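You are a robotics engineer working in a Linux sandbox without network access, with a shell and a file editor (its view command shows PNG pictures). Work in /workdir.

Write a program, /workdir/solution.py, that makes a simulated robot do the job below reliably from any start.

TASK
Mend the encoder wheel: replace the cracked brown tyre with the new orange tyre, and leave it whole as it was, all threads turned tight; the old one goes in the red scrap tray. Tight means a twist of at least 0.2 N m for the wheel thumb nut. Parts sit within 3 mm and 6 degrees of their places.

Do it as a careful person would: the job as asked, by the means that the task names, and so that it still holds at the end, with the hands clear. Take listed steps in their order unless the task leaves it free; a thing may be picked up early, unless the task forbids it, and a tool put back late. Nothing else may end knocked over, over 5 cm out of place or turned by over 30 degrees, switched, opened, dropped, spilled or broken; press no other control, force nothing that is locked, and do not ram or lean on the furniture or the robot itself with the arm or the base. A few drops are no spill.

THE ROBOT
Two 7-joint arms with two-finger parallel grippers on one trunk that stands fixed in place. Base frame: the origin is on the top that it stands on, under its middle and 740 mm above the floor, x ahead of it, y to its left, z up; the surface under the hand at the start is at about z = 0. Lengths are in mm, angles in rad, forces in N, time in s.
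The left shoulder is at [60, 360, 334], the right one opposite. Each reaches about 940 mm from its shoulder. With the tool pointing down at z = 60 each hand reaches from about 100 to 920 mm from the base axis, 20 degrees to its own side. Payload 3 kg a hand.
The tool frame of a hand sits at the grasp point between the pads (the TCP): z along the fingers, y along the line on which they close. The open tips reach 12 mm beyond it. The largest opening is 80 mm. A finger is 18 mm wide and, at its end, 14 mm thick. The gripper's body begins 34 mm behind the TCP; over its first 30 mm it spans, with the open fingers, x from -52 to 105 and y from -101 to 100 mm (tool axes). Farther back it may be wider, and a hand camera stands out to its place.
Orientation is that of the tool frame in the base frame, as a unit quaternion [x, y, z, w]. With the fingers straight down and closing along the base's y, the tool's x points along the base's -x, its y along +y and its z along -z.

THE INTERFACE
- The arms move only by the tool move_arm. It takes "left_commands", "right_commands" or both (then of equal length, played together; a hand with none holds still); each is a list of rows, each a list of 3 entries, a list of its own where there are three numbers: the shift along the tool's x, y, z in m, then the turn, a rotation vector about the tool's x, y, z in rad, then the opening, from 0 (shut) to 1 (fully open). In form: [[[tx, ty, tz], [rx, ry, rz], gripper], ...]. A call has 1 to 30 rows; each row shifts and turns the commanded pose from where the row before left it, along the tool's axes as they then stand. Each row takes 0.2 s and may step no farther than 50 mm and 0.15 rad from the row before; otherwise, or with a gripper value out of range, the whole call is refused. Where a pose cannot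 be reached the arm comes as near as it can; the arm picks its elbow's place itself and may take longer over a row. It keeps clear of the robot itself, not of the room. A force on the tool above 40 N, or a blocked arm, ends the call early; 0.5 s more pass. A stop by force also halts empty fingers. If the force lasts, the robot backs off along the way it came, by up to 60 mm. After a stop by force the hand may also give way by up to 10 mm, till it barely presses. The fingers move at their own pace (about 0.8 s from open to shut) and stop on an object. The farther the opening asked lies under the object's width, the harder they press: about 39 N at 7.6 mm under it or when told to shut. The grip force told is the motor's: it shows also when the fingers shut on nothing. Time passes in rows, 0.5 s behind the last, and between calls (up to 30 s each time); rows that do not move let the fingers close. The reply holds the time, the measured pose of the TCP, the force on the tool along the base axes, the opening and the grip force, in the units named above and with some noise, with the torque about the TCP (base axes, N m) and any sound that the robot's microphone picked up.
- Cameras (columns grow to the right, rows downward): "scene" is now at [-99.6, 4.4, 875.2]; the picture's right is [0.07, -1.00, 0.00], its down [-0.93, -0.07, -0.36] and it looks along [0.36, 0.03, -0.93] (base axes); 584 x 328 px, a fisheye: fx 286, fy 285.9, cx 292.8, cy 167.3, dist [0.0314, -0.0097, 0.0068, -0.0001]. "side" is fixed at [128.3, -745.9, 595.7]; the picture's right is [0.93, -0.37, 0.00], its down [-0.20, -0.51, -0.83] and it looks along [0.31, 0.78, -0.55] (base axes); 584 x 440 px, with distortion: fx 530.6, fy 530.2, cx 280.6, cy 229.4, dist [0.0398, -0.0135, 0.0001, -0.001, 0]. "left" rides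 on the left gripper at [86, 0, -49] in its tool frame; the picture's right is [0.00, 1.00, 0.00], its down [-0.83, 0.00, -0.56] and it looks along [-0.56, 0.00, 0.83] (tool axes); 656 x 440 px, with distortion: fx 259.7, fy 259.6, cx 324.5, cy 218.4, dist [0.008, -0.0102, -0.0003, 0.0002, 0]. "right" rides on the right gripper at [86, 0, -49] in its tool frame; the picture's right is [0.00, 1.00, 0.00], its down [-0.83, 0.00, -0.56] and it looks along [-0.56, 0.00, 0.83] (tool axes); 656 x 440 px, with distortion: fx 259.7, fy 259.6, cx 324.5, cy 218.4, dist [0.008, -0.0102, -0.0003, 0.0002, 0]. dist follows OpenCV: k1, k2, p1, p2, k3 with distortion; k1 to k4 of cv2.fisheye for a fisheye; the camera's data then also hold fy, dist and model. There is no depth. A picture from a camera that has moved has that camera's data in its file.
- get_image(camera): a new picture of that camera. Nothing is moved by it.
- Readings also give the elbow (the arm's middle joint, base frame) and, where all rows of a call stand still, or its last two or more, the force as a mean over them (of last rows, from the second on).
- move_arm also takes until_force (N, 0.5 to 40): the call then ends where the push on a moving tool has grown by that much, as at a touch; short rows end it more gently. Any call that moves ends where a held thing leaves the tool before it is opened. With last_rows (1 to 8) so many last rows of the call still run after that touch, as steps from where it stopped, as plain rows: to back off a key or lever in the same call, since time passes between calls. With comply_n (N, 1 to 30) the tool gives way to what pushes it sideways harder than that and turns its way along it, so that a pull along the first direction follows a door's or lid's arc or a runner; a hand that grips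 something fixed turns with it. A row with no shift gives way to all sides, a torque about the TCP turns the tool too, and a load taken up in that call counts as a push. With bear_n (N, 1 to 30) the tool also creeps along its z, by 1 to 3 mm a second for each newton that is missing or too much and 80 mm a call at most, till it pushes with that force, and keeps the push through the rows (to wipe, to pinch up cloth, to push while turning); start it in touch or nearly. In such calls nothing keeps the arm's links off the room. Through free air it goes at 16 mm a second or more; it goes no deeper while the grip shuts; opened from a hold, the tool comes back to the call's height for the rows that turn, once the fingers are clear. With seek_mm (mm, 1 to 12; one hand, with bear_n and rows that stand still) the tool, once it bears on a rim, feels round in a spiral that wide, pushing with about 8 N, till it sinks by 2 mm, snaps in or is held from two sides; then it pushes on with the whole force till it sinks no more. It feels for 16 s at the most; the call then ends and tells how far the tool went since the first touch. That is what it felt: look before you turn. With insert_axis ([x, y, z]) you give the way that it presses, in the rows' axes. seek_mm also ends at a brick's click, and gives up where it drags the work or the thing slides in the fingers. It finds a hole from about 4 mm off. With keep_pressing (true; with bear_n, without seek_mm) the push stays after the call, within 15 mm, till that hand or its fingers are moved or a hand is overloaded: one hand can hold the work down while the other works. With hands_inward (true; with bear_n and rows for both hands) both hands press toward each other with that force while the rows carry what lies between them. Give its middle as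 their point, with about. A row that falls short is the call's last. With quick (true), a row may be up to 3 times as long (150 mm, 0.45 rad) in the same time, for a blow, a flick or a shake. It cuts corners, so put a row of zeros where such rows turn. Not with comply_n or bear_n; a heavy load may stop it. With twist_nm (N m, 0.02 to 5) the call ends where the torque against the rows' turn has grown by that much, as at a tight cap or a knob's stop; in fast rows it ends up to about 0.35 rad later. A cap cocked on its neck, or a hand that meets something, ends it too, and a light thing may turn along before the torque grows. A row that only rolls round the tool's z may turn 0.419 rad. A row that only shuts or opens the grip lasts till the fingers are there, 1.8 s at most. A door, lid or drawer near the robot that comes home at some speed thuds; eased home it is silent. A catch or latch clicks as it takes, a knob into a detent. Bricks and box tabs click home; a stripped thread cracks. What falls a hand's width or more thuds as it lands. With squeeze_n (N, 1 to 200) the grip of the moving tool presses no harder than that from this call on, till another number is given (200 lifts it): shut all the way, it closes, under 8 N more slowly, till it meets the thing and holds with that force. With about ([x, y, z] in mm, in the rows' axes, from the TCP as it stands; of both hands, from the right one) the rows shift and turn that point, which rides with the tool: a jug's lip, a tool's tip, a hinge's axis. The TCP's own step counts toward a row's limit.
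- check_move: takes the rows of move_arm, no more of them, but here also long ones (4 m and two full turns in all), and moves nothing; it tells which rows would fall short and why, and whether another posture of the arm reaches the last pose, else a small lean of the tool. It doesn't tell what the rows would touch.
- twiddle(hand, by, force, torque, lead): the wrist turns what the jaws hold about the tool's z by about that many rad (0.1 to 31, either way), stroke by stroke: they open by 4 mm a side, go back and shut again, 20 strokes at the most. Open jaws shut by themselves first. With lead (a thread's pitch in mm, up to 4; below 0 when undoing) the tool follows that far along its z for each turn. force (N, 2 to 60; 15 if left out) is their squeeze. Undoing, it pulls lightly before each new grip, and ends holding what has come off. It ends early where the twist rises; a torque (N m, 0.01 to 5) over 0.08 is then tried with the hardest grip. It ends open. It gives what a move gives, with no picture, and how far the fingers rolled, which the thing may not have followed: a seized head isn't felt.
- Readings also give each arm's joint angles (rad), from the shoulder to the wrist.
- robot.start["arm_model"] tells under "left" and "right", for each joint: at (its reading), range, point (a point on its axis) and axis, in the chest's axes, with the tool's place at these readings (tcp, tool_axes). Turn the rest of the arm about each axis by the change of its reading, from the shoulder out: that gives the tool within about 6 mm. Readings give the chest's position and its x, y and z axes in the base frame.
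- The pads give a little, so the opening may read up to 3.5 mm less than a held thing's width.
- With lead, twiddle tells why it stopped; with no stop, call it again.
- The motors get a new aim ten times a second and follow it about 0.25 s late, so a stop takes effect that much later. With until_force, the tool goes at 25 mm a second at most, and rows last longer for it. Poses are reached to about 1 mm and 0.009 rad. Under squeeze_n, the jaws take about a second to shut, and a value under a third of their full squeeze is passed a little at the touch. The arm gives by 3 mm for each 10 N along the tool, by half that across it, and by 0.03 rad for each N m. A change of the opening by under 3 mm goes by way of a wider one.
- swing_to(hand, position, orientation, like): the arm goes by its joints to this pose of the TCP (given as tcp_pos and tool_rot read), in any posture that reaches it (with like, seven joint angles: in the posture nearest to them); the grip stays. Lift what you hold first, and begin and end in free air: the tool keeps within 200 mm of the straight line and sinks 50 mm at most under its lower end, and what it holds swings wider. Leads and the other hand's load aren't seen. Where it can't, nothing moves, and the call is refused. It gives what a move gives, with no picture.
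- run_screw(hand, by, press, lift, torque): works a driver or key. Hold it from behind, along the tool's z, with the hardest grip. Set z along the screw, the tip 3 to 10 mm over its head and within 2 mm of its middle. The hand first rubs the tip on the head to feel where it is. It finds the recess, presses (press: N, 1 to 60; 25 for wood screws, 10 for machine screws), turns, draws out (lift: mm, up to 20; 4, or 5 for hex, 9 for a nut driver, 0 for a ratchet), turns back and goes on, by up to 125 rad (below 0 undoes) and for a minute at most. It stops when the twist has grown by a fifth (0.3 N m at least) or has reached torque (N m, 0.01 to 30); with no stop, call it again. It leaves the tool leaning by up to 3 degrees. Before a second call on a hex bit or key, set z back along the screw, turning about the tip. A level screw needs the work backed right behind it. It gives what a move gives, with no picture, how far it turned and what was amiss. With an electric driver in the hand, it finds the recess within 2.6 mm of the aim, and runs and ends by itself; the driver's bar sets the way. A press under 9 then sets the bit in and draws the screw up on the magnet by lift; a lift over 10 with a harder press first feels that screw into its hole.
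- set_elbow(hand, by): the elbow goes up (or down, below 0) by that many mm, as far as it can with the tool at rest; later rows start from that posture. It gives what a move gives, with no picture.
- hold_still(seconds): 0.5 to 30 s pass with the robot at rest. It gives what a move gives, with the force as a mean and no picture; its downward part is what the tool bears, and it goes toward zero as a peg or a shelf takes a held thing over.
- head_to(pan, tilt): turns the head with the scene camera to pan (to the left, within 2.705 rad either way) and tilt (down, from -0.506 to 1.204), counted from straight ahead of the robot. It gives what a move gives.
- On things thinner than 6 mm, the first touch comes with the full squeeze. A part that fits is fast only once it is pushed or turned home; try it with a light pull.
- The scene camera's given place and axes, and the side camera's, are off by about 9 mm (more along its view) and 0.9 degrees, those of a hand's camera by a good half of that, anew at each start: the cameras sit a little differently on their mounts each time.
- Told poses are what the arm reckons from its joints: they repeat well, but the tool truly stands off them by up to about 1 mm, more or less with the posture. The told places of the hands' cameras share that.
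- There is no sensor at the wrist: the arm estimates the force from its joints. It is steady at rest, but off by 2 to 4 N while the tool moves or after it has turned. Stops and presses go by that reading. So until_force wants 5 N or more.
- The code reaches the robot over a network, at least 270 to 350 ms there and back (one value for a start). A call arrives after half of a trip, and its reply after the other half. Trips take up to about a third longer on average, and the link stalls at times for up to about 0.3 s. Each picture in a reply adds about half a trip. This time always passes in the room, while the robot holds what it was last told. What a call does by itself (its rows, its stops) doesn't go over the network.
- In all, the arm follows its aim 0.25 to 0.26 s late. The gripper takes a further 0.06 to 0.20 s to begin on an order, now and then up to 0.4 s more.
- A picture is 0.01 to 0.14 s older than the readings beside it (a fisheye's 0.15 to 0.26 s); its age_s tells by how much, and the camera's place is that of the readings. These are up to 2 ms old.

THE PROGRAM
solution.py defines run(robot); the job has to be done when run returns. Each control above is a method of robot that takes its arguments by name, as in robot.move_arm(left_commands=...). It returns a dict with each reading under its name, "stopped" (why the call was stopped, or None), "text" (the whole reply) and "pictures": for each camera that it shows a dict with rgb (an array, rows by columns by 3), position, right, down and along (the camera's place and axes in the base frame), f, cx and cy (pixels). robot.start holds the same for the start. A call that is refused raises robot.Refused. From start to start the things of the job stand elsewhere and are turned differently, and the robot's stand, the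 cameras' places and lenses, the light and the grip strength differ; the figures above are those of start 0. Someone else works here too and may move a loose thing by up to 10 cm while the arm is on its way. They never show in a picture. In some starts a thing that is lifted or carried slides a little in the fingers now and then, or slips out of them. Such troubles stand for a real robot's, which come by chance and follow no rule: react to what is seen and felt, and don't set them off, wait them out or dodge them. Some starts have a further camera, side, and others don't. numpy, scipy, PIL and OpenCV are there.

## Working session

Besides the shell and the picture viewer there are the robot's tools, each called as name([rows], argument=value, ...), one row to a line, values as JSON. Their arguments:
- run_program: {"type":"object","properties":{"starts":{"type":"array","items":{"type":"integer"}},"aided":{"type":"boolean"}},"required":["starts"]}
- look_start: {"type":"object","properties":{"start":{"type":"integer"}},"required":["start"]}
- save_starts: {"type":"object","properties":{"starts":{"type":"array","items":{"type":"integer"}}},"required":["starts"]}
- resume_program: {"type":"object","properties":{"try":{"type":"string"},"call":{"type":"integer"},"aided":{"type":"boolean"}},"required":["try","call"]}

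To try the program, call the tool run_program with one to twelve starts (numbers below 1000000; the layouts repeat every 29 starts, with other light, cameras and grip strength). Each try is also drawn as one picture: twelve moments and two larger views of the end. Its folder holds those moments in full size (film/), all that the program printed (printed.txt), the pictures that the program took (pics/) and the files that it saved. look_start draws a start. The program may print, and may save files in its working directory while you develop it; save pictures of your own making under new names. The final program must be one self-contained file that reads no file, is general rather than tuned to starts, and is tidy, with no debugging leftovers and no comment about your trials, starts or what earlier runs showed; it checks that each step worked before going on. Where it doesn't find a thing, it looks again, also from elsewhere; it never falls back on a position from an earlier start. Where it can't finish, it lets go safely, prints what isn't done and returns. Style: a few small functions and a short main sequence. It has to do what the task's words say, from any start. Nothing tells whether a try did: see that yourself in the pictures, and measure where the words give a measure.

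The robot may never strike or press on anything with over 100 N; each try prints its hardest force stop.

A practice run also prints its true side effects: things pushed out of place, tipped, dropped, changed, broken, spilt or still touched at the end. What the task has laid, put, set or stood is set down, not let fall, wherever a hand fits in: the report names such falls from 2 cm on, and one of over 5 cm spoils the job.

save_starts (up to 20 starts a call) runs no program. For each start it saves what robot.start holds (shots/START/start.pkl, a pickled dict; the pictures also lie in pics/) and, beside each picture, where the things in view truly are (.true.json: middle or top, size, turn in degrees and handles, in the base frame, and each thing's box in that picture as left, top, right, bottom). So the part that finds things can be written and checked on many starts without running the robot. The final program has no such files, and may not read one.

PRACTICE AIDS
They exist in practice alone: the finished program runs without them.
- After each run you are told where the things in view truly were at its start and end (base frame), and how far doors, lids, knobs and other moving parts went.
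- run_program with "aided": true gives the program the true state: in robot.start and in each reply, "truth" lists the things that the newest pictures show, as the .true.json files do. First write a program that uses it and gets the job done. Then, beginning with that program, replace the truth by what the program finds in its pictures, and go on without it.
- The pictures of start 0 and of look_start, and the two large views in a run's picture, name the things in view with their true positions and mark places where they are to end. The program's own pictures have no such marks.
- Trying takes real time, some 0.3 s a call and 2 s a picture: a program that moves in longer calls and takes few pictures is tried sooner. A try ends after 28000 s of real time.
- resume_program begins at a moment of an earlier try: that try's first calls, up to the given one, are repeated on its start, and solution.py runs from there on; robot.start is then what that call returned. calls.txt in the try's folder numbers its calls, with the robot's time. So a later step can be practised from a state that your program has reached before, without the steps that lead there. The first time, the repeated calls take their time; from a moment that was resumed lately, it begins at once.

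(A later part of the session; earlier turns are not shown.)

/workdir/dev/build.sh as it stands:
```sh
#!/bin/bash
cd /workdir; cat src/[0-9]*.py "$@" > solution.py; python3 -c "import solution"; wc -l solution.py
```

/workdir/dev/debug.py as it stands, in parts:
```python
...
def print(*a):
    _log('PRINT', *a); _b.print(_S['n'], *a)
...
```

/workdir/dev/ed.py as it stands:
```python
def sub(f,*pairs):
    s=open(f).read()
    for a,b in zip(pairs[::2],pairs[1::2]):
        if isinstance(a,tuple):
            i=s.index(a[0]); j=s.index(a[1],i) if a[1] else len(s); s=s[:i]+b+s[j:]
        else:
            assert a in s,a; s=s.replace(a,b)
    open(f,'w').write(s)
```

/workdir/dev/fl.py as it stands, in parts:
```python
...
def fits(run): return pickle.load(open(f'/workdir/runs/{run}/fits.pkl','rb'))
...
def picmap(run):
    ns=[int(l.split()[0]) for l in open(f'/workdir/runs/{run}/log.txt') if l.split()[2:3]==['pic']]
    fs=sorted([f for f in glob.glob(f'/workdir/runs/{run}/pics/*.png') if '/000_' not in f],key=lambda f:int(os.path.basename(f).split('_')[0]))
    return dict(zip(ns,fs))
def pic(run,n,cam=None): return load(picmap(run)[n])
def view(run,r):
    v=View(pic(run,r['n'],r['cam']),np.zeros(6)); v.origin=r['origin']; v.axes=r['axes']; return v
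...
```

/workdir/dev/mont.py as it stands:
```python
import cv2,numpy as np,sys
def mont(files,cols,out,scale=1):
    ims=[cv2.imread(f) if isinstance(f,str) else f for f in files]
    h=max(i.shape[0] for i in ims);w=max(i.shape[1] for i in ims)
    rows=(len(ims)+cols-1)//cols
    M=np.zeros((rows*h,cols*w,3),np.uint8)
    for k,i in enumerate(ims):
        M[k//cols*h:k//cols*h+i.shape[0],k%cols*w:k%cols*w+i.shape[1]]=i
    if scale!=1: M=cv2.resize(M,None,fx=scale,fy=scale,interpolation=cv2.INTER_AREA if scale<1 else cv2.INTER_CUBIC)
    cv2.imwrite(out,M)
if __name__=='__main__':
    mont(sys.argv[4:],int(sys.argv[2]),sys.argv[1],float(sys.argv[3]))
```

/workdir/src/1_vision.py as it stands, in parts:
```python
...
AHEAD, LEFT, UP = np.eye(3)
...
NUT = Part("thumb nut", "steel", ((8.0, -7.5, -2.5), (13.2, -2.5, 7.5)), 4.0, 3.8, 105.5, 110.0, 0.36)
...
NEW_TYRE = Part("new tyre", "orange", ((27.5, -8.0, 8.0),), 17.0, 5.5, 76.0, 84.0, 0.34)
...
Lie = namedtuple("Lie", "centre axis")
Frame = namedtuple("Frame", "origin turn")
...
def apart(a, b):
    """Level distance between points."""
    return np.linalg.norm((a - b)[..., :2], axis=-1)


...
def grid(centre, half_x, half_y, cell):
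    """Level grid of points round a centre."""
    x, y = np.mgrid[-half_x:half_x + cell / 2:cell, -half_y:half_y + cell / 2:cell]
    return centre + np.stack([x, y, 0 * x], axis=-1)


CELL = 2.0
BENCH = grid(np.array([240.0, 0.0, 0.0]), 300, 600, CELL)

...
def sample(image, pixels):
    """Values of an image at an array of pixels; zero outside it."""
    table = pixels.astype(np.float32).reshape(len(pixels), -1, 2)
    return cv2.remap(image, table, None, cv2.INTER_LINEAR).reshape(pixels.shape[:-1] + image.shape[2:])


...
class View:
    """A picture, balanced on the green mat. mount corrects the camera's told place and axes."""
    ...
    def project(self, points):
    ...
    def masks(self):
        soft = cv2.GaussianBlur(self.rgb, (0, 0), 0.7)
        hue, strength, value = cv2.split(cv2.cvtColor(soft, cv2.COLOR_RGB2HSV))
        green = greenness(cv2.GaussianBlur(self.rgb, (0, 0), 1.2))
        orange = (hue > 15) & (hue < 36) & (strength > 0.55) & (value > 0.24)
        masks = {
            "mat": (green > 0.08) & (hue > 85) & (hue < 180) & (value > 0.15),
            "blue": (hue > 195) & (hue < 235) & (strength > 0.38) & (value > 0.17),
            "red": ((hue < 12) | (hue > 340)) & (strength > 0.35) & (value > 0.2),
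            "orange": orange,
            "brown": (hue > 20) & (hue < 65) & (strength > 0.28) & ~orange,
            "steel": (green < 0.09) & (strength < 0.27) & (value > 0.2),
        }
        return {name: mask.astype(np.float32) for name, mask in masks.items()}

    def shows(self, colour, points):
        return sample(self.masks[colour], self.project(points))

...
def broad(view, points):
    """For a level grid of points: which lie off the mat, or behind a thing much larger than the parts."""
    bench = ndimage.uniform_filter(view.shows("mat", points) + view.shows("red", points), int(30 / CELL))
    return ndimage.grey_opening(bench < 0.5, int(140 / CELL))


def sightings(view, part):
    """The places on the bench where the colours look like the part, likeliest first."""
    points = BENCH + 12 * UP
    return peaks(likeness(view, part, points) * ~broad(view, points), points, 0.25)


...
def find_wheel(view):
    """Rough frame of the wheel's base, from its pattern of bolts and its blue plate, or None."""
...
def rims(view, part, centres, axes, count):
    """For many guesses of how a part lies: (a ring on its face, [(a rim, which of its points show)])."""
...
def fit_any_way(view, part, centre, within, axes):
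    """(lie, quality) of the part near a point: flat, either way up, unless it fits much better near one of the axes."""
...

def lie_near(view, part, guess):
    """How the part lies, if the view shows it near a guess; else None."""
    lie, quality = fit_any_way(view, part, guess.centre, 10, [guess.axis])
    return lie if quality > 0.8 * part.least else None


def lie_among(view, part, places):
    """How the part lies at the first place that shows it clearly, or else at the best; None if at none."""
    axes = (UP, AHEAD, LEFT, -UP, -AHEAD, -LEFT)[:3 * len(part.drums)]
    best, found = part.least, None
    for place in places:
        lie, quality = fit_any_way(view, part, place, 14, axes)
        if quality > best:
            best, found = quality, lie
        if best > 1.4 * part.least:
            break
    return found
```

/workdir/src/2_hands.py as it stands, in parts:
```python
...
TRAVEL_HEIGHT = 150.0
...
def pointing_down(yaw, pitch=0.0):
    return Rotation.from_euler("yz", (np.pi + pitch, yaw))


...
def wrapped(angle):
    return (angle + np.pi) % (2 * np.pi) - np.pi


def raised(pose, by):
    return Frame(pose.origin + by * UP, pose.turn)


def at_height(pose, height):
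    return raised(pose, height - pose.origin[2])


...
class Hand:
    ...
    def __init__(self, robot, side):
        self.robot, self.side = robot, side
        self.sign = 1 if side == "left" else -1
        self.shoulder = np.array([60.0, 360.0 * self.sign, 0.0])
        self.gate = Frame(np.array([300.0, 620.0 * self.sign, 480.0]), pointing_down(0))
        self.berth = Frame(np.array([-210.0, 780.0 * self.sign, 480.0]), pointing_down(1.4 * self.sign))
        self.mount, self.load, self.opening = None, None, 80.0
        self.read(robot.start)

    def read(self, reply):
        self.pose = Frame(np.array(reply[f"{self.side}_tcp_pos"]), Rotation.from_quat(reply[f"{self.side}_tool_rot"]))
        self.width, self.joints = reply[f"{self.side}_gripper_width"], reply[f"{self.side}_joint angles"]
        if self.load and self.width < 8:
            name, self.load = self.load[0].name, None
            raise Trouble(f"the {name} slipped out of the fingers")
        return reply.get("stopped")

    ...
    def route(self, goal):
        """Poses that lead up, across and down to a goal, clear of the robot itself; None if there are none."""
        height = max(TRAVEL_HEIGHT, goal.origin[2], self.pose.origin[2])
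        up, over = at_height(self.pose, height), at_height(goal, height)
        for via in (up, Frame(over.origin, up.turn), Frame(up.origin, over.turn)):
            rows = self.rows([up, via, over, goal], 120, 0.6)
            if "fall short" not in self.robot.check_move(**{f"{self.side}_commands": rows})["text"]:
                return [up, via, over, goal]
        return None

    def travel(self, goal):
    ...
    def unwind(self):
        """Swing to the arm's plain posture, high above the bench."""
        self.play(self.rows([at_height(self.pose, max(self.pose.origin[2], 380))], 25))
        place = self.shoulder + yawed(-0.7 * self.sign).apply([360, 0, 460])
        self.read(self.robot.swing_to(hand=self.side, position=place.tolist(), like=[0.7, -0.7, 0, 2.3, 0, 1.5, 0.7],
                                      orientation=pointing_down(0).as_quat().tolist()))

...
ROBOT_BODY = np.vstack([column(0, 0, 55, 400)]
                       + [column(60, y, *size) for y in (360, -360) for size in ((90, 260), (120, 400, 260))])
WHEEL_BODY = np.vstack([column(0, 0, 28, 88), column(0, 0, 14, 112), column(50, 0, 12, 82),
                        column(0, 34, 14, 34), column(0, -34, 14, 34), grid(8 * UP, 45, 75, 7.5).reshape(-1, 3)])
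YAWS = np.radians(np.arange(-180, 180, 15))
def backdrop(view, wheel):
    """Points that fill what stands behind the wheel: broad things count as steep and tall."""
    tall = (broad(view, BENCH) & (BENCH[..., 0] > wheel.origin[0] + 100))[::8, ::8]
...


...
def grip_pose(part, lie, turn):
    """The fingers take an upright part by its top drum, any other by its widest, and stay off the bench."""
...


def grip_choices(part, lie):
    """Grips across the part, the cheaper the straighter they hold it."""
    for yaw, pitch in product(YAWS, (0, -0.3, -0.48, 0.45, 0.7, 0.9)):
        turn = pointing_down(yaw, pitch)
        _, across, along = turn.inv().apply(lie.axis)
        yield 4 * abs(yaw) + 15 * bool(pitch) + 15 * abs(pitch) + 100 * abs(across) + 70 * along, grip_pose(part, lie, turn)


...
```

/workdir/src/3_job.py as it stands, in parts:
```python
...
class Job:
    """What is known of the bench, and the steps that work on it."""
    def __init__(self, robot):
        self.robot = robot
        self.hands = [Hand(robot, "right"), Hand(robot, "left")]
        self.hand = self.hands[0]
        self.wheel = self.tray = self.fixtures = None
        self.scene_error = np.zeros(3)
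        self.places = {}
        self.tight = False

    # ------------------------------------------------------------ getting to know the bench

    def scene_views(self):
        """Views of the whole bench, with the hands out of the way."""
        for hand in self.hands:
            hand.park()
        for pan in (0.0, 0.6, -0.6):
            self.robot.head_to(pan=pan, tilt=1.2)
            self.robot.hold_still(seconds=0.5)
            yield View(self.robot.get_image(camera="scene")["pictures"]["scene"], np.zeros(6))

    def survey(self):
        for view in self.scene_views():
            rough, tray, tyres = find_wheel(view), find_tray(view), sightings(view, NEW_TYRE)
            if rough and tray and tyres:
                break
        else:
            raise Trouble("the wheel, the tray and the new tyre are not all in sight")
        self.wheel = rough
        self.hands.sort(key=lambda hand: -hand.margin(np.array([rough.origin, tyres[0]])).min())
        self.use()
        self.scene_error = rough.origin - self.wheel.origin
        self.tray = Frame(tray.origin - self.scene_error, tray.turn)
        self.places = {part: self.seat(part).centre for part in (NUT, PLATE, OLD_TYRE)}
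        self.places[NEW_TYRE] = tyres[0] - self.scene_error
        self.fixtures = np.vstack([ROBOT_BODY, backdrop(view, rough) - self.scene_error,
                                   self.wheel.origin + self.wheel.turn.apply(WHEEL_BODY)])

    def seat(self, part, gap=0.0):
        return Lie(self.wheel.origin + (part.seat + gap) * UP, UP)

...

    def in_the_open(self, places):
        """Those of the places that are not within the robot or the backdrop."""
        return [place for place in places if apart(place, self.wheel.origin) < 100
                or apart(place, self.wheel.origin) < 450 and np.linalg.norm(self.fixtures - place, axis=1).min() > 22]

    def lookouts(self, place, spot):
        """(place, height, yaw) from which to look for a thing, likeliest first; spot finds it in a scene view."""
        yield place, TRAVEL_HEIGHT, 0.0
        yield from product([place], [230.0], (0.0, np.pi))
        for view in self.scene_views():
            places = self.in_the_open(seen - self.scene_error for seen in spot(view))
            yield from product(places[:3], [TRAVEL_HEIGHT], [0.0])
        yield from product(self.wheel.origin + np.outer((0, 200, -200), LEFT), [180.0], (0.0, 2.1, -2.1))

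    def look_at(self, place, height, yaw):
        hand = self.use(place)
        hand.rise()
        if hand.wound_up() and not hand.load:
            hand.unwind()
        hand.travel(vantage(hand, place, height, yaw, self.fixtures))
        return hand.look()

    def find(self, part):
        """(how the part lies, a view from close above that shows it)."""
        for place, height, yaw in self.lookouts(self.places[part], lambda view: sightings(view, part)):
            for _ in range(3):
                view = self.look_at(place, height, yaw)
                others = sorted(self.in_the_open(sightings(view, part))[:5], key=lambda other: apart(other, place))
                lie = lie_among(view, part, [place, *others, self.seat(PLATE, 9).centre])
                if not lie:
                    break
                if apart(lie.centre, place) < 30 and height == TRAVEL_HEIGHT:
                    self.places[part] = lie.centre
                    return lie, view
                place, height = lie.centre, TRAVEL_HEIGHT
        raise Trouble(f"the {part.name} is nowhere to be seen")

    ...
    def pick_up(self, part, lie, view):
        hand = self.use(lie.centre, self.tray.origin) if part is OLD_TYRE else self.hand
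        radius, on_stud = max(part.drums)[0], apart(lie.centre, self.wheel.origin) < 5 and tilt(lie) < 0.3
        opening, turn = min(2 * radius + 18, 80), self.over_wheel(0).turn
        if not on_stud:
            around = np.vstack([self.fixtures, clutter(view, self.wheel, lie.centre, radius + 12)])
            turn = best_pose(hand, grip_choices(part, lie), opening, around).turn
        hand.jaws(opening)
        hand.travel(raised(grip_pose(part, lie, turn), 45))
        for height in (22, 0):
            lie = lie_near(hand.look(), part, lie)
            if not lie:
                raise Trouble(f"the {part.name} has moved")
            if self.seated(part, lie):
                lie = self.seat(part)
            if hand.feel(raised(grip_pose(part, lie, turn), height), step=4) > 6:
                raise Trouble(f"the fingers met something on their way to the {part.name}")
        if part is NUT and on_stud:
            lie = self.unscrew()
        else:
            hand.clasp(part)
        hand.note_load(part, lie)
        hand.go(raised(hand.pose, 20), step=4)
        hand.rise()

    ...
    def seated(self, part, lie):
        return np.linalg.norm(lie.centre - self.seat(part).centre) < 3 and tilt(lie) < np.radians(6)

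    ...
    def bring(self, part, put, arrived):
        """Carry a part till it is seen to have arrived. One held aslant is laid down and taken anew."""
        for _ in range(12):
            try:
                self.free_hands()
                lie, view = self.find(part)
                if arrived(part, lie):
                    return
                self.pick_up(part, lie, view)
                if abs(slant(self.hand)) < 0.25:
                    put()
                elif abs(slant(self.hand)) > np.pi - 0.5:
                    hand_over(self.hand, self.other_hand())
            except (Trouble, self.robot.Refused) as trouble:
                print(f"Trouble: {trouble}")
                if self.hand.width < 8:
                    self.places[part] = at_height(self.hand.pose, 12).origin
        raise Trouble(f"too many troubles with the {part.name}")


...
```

View /workdir/dev/a.png

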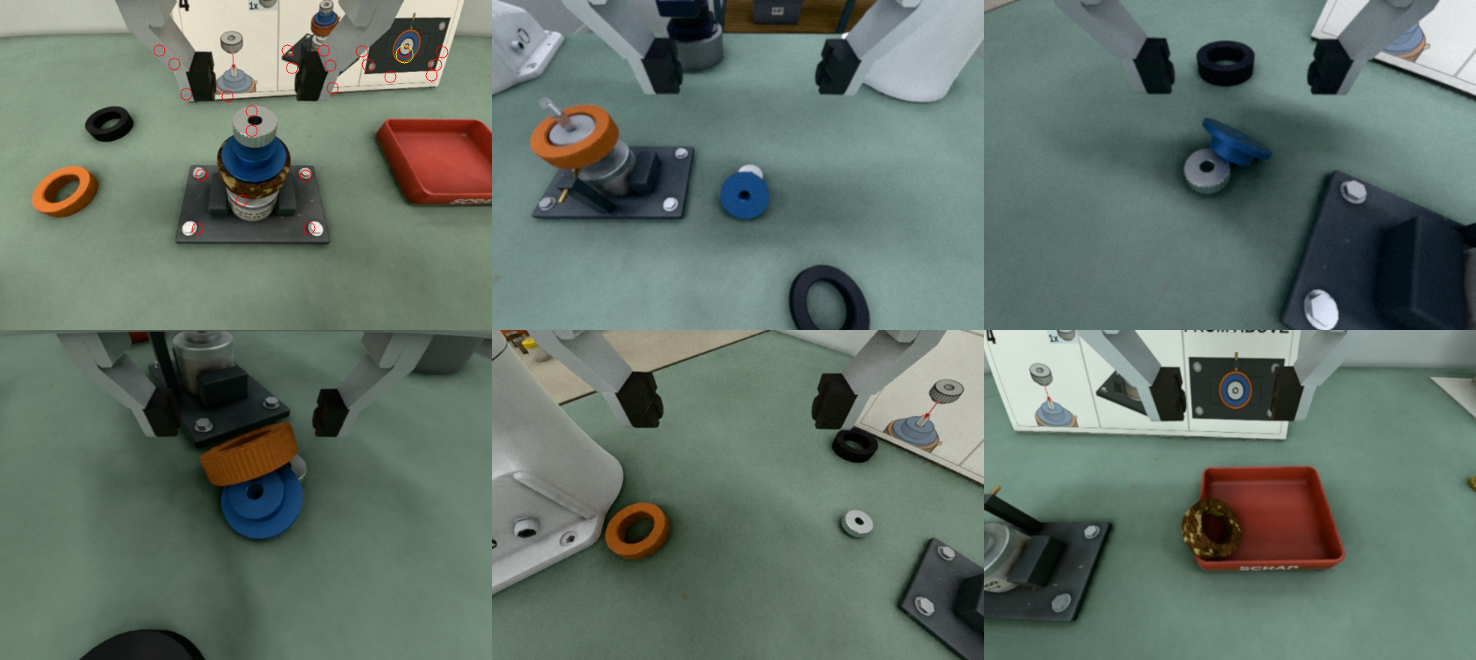

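```bash
cd /workdir && cat > dev/e14.py <<'EOF'


def run(robot):
    job = Job(robot)
    right, left = job.hands
    right.unwind()
    right.travel(Frame(np.array([250., 100, 150]), pointing_down(0)))
    def probe(p):
        out = []
        for pitch in (-0.6, -0.48, -0.3, 0, 0.45, 0.7, 0.9):
            ok = []
            for yaw in YAWS:
                away = np.arctan2(360 - p[1], 60 - p[0]) + (np.pi if pitch > 0 else 0)
                if pitch and abs(wrapped(yaw - away)) > 1.1 or not pitch and abs(np.sin(yaw - away)) > 0.4: continue
                pose = grip_pose(NEW_TYRE, Lie(np.array([*p, 8.0]), UP), pointing_down(yaw, pitch))
                rows = right.rows([Frame(right.pose.origin, pose.turn), at_height(pose, 150), pose], 120, 0.6)
                if 'fall short' not in robot.check_move(right_commands=rows)['text']: ok.append(str(round(np.degrees(yaw))))
                else:
                    low = raised(pose, 30)
                    rows = right.rows([Frame(right.pose.origin, pose.turn), Frame(low.origin + [0.8 * (p[0] - 60), 0.8 * (p[1] - 360), 0], pose.turn), low, pose], 120, 0.6)
                    if 'fall short' not in robot.check_move(right_commands=rows)['text']: ok.append('(%d)' % round(np.degrees(yaw)))
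            out.append('%.2f: %s' % (pitch, ' '.join(ok)))
        print(p, ' | '.join(out))
    for like in (None, [-2.1, -0.2, 0, 1.9, 0, 1.4, -0.7]):
        if like: left.read(robot.swing_to(hand='left', position=left.berth.origin.tolist(), orientation=left.berth.turn.as_quat().tolist(), like=like))
        print(left.joints)
        for p in ((102, 242), (40, 238), (165, 320)): probe(p)
EOF
dev/build.sh dev/e14.py dev/debug.py; grep -n "^32[01]" runs/022_start7/calls.txt | cut -c1-100
```

```text
1155 solution.py
320:320 502.5 s get_image
321:321 503.4 s check_move
```

resume_program(try="022_start7", call=320)

```text
start 7: the program ran to its end; ended at 732 s after 648 calls; force stops 0; side effects: none; picture: runs/023_start7/film.png
truly, at the start (base frame, mm): new orange tyre middle [138.0, 184.0, 8.0], turned -109.0 degrees; blue side plate middle [270.0, -50.0, 91.0], turned -90.0 degrees; wheel thumb nut middle [270.0, -50.0, 105.0], turned -90.0 degrees; cracked brown tyre middle [270.0, -50.0, 76.0], turned -90.0 degrees; scrap top [320.0, -285.0, 4.0], turned -90.0 degrees; leaflet middle [540.0, -28.0, 133.0], turned -86.0 degrees; smooth black tyre middle [385.0, 150.0, 8.0], turned -90.0 degrees; core tube middle [365.0, -565.0, 26.0], turned -90.0 degrees; plunger needle middle [295.0, -560.0, 29.0], turned -90.0 degrees; red scrap tray middle [320.0, -285.0, 14.0], turned -90.0 degrees; core tube middle [361.0, -625.0, 26.0], turned -90.0 degrees
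truly, at the end (base frame, mm): new orange tyre middle [102.0, 242.0, 8.0], turned -108.0 degrees; blue side plate middle [321.0, -172.0, 7.0], turned 0.0 degrees; wheel thumb nut middle [269.0, 89.0, 8.0], turned -151.0 degrees; cracked brown tyre middle [318.0, -284.0, 12.0], turned -91.0 degrees; scrap top [320.0, -285.0, 4.0], turned -90.0 degrees; smooth black tyre middle [385.0, 150.0, 8.0], turned -90.0 degrees; leaflet middle [540.0, -28.0, 133.0], turned -86.0 degrees; red scrap tray middle [320.0, -285.0, 14.0], turned -90.0 degrees
5 [-0.6, -0.74, -1.101, 1.868, -0.651, 1.644, -0.23]
111 (102, 242) -0.60: 105 120 | -0.48:  | -0.30:  | 0.00:  | 0.45:  | 0.70:  | 0.90: 
218 (40, 238) -0.60: 90 | -0.48:  | -0.30:  | 0.00:  | 0.45:  | 0.70:  | 0.90: 
326 (165, 320) -0.60:  | -0.48:  | -0.30:  | 0.00:  | 0.45:  | 0.70:  | 0.90: 
327 [-2.046, -0.199, -0.087, 1.913, -0.019, 1.424, -0.724]
433 (102, 242) -0.60: 105 120 | -0.48:  | -0.30:  | 0.00:  | 0.45:  | 0.70:  | 0.90: 
540 (40, 238) -0.60: 90 | -0.48:  | -0.30:  | 0.00:  | 0.45:  | 0.70:  | 0.90: 
648 (165, 320) -0.60:  | -0.48:  | -0.30:  | 0.00:  | 0.45:  | 0.70:  | 0.90:
```

```bash
cd /workdir && cat > /tmp/f.py <<'EOF'
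exec(open('/workdir/dev/fl.py').read().split("if __name__")[0])
ims=[]
for run,n in (('022_start5',125),('022_start9',270),('022_start7',320)):
    r=[r for r in fits(run)['fits'] if r['n']==n][0]; v=view(run,r)
    ims.append(cv2.resize((np.dstack([v.masks['steel'],v.masks['mat'],v.masks['red']])*255).astype(np.uint8)[::-1,::-1],(450,301)))
    P=BENCH+12*UP; im=sample(v.picture['rgb'],v.project(P))[...,::-1].copy(); im[broad(v,P)]//=2
    for s in sightings(v,NUT): cv2.circle(im,(int((s[1]+600)/2),int((s[0]+60)/2)),8,(0,0,255),1)
    ims[-1]=np.hstack([ims[-1],im[::-1,::-1]])
mont(ims,1,'/workdir/dev/a.png')
EOF
python3 /tmp/f.py
```

```text
(no output)
```

View /workdir/dev/a.png

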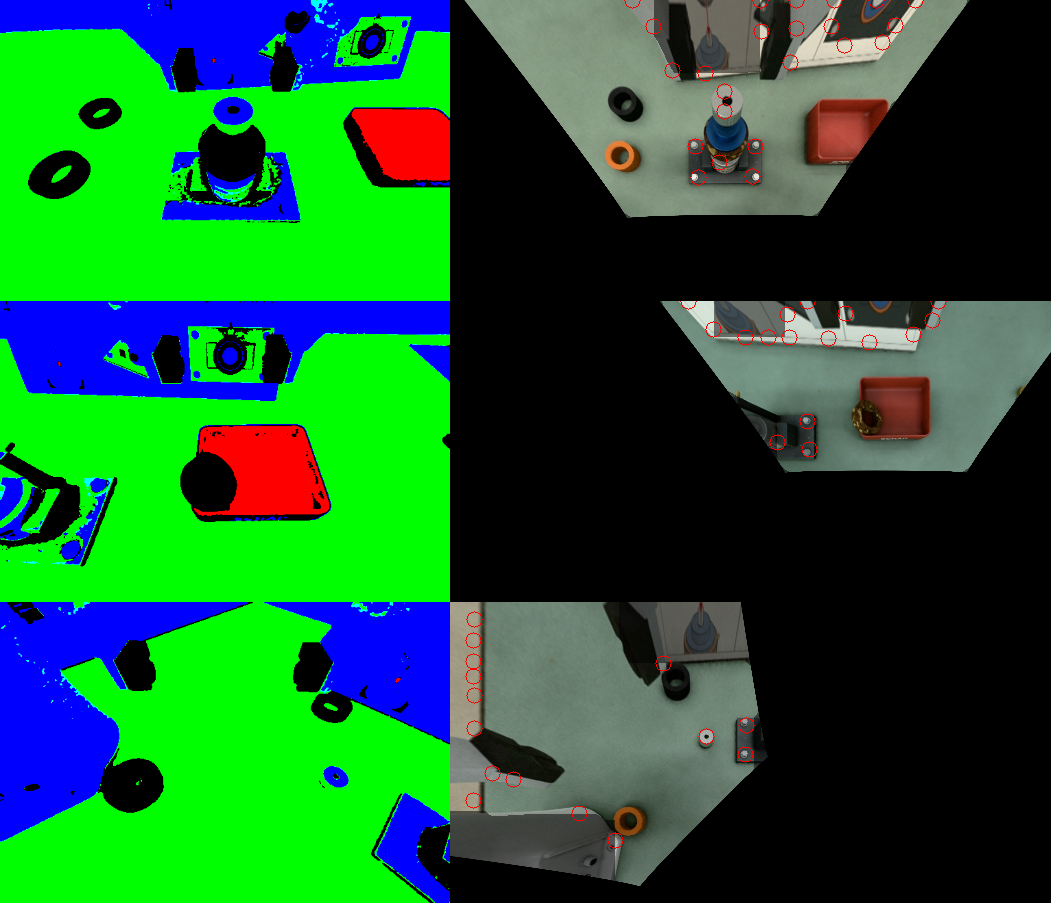

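```bash
cd /workdir && sed -i 's/(hue < 180) & (value > 0.15)/(hue < 180) \& (value > 0.27)/' src/1_vision.py && cat > /tmp/f.py <<'EOF'
exec(open('/workdir/dev/fl.py').read().split("if __name__")[0])
ims=[]
for run,n in [('022_start5',125),('022_start9',270),('022_start7',320)]+[(os.path.basename(r),None) for r in sorted(glob.glob('/workdir/runs/02[012]*'))][:17]:
    if n: r=[r for r in fits(run)['fits'] if r['n']==n][0]; v=view(run,r)
    else: v=View(pic(run,min(picmap(run))),np.zeros(6))
    P=BENCH+12*UP; im=sample(v.picture['rgb'],v.project(P))[...,::-1].copy(); im[v.shows('mat',P)>0.5]=(0,150,0); im[broad(v,P)&(im.sum(-1)>0),2]=255
    if not n:
        B=backdrop(v,find_wheel(v))
        for s in B[B[:,2]==20]: cv2.circle(im,(int((s[1]+600)/2),int((s[0]+60)/2)),2,(255,0,0),-1)
    ims.append(cv2.resize(im[::-1,::-1],None,fx=.6,fy=.6,interpolation=cv2.INTER_AREA))
mont(ims,4,'/workdir/dev/a.png')
EOF
python3 /tmp/f.py; cat runs/02[012]*/log.txt | grep "lie_among thumb nut" | grep "\[0. 0.\] up" | grep -E ", (105|113).0\]" | awk '{for(i=1;i<=NF;i++) if($i=="q") print $(i+1)}' | sort -n | awk '$1>0.3' | tr '\n' ' '
```

```text
0.31 0.33 0.41 0.41 0.44 0.44 0.45 0.45 0.45 0.45 0.47 0.47 0.47 0.48 0.48 0.49 0.49 0.50 0.50 0.50 0.50 0.50 0.51 0.51 0.51 0.51 0.51 0.51 0.52 0.52 0.53 0.53 0.53 0.53 0.53 0.54 0.54 0.54 0.54 0.54 0.54 0.55 0.55 0.56 0.56 0.56 0.56 0.57 0.58 
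```

View /workdir/dev/a.png

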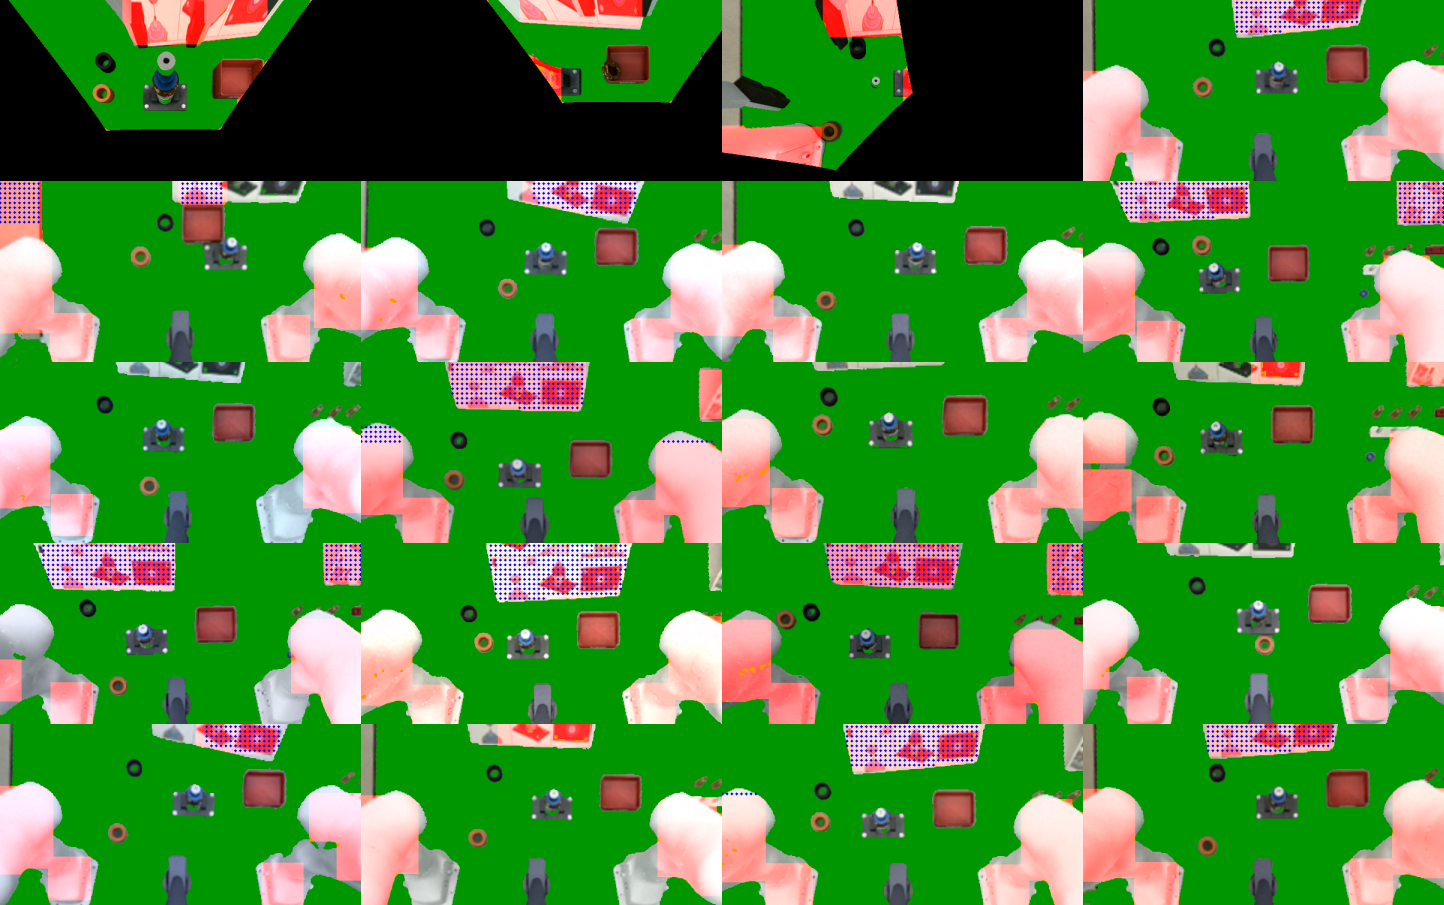

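```bash
cd /workdir && python3 - <<'EOF'
import sys; sys.path.insert(0,'dev')
from ed import sub
sub('src/1_vision.py',
'grid(np.array([240.0, 0.0, 0.0]), 300, 600, CELL)','grid(np.array([290.0, 0.0, 0.0]), 370, 600, CELL)',
'~broad(view, points), points, 0.25)','~ndimage.minimum_filter(broad(view, points), 15), points, 0.25)',
('def lie_near','def lie_among'),'''def lie_near(view, part, guess):
    """How the part lies near a guess; the guess stands if only its colour shows there. None if it is gone."""
    lie, quality = fit_any_way(view, part, guess.centre, 10, [guess.axis])
    if quality > 0.8 * part.least:
        return lie
    face, _ = rims(view, part, guess.centre[None], guess.axis[None], 32)
    return guess if view.shows(part.colour, face).mean() > 0.7 else None


''')
sub('src/2_hands.py',
'(0, -0.3, -0.48, 0.45, 0.7, 0.9)','(0, -0.3, -0.48, -0.6, 0.45, 0.7, 0.9)',
'[:30]:','[:60]:',
'''        self.mount, self.load, self.opening = None, None, 80.0
''','''        self.mount, self.load, self.opening = None, None, 80.0
        self.backdrop = np.empty((0, 3))
''',
'''        """Poses that lead up, across and down to a goal, clear of the robot itself; None if there are none."""
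        height = max(TRAVEL_HEIGHT, goal.origin[2], self.pose.origin[2])
''','''        """Poses that lead up, across and down to a goal, clear of the backdrop and the robot; or None."""
        passed = apart(self.backdrop[:, None], np.linspace(self.pose.origin, goal.origin, 15)).min(axis=1) < 135
        height = max(TRAVEL_HEIGHT, goal.origin[2], self.pose.origin[2], *self.backdrop[passed, 2] + 40)
''')
sub('src/3_job.py',
('        self.fixtures = np.vstack([ROBOT','    def seat'),'''        for hand in self.hands:
            hand.backdrop = backdrop(view, rough) - self.scene_error
        self.fixtures = np.vstack([ROBOT_BODY, self.hand.backdrop, self.wheel.origin + self.wheel.turn.apply(WHEEL_BODY)])

''',
('    def in_the_open','    def look_at'),'''    def in_the_open(self, places):
        """Those of the places that are not within the robot, the backdrop or the wheel's housing."""
        return [place for place in places if 30 < (distance := apart(place, self.wheel.origin)) < 500
                and (distance < 110 or np.linalg.norm(self.fixtures - place, axis=1).min() > 14)]

    def lookouts(self, place, spot):
        """(place, height, yaw) from which to look for a thing, likeliest first; spot finds it in a scene view."""
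        yaw = wrapped(1.9 * self.troubles)
        yield from ((place, TRAVEL_HEIGHT, yaw), (place, 230.0, yaw), (place, 230.0, yaw + np.pi))
        for view in self.scene_views():
            places = self.in_the_open(seen - self.scene_error for seen in spot(view))
            yield from product(places[:3], [TRAVEL_HEIGHT], [yaw])
        yield from product(self.wheel.origin + np.outer((0, 200, -200), LEFT), [180.0], (0.0, 2.1, -2.1))

''',
('                others = sorted(','                if not lie:\n                    break'),'''                places = [self.seat(part, 8).centre, place, *self.in_the_open(sightings(view, part))[:5]]
                lie = lie_among(view, part, sorted(places, key=lambda other: np.linalg.norm(other - place)))
''',
'''        self.tight = False

    # ---''','''        self.troubles = 0
        self.tight = False

    # ---''',
'self.wheel.origin) < 5 and','self.wheel.origin) < 6 and',
'self.seat(part).centre) < 3 and','self.seat(part).centre) < 4.5 and',
'''        for _ in range(12):
            try:
''','''        self.troubles = 0
        for _ in range(15):
            try:
''',
'''                if self.hand.width < 8:
                    self.places[part] = at_height(self.hand.pose, 12).origin
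''','''                self.troubles += 1
                if self.hand.width < 8:
                    below = at_height(self.hand.pose, 12).origin
                    self.places[part] = below if self.in_the_open([below]) else self.seat(part).centre
''')
EOF
dev/build.sh dev/debug.py dev/drops.py
```

```text
1177 solution.py
```

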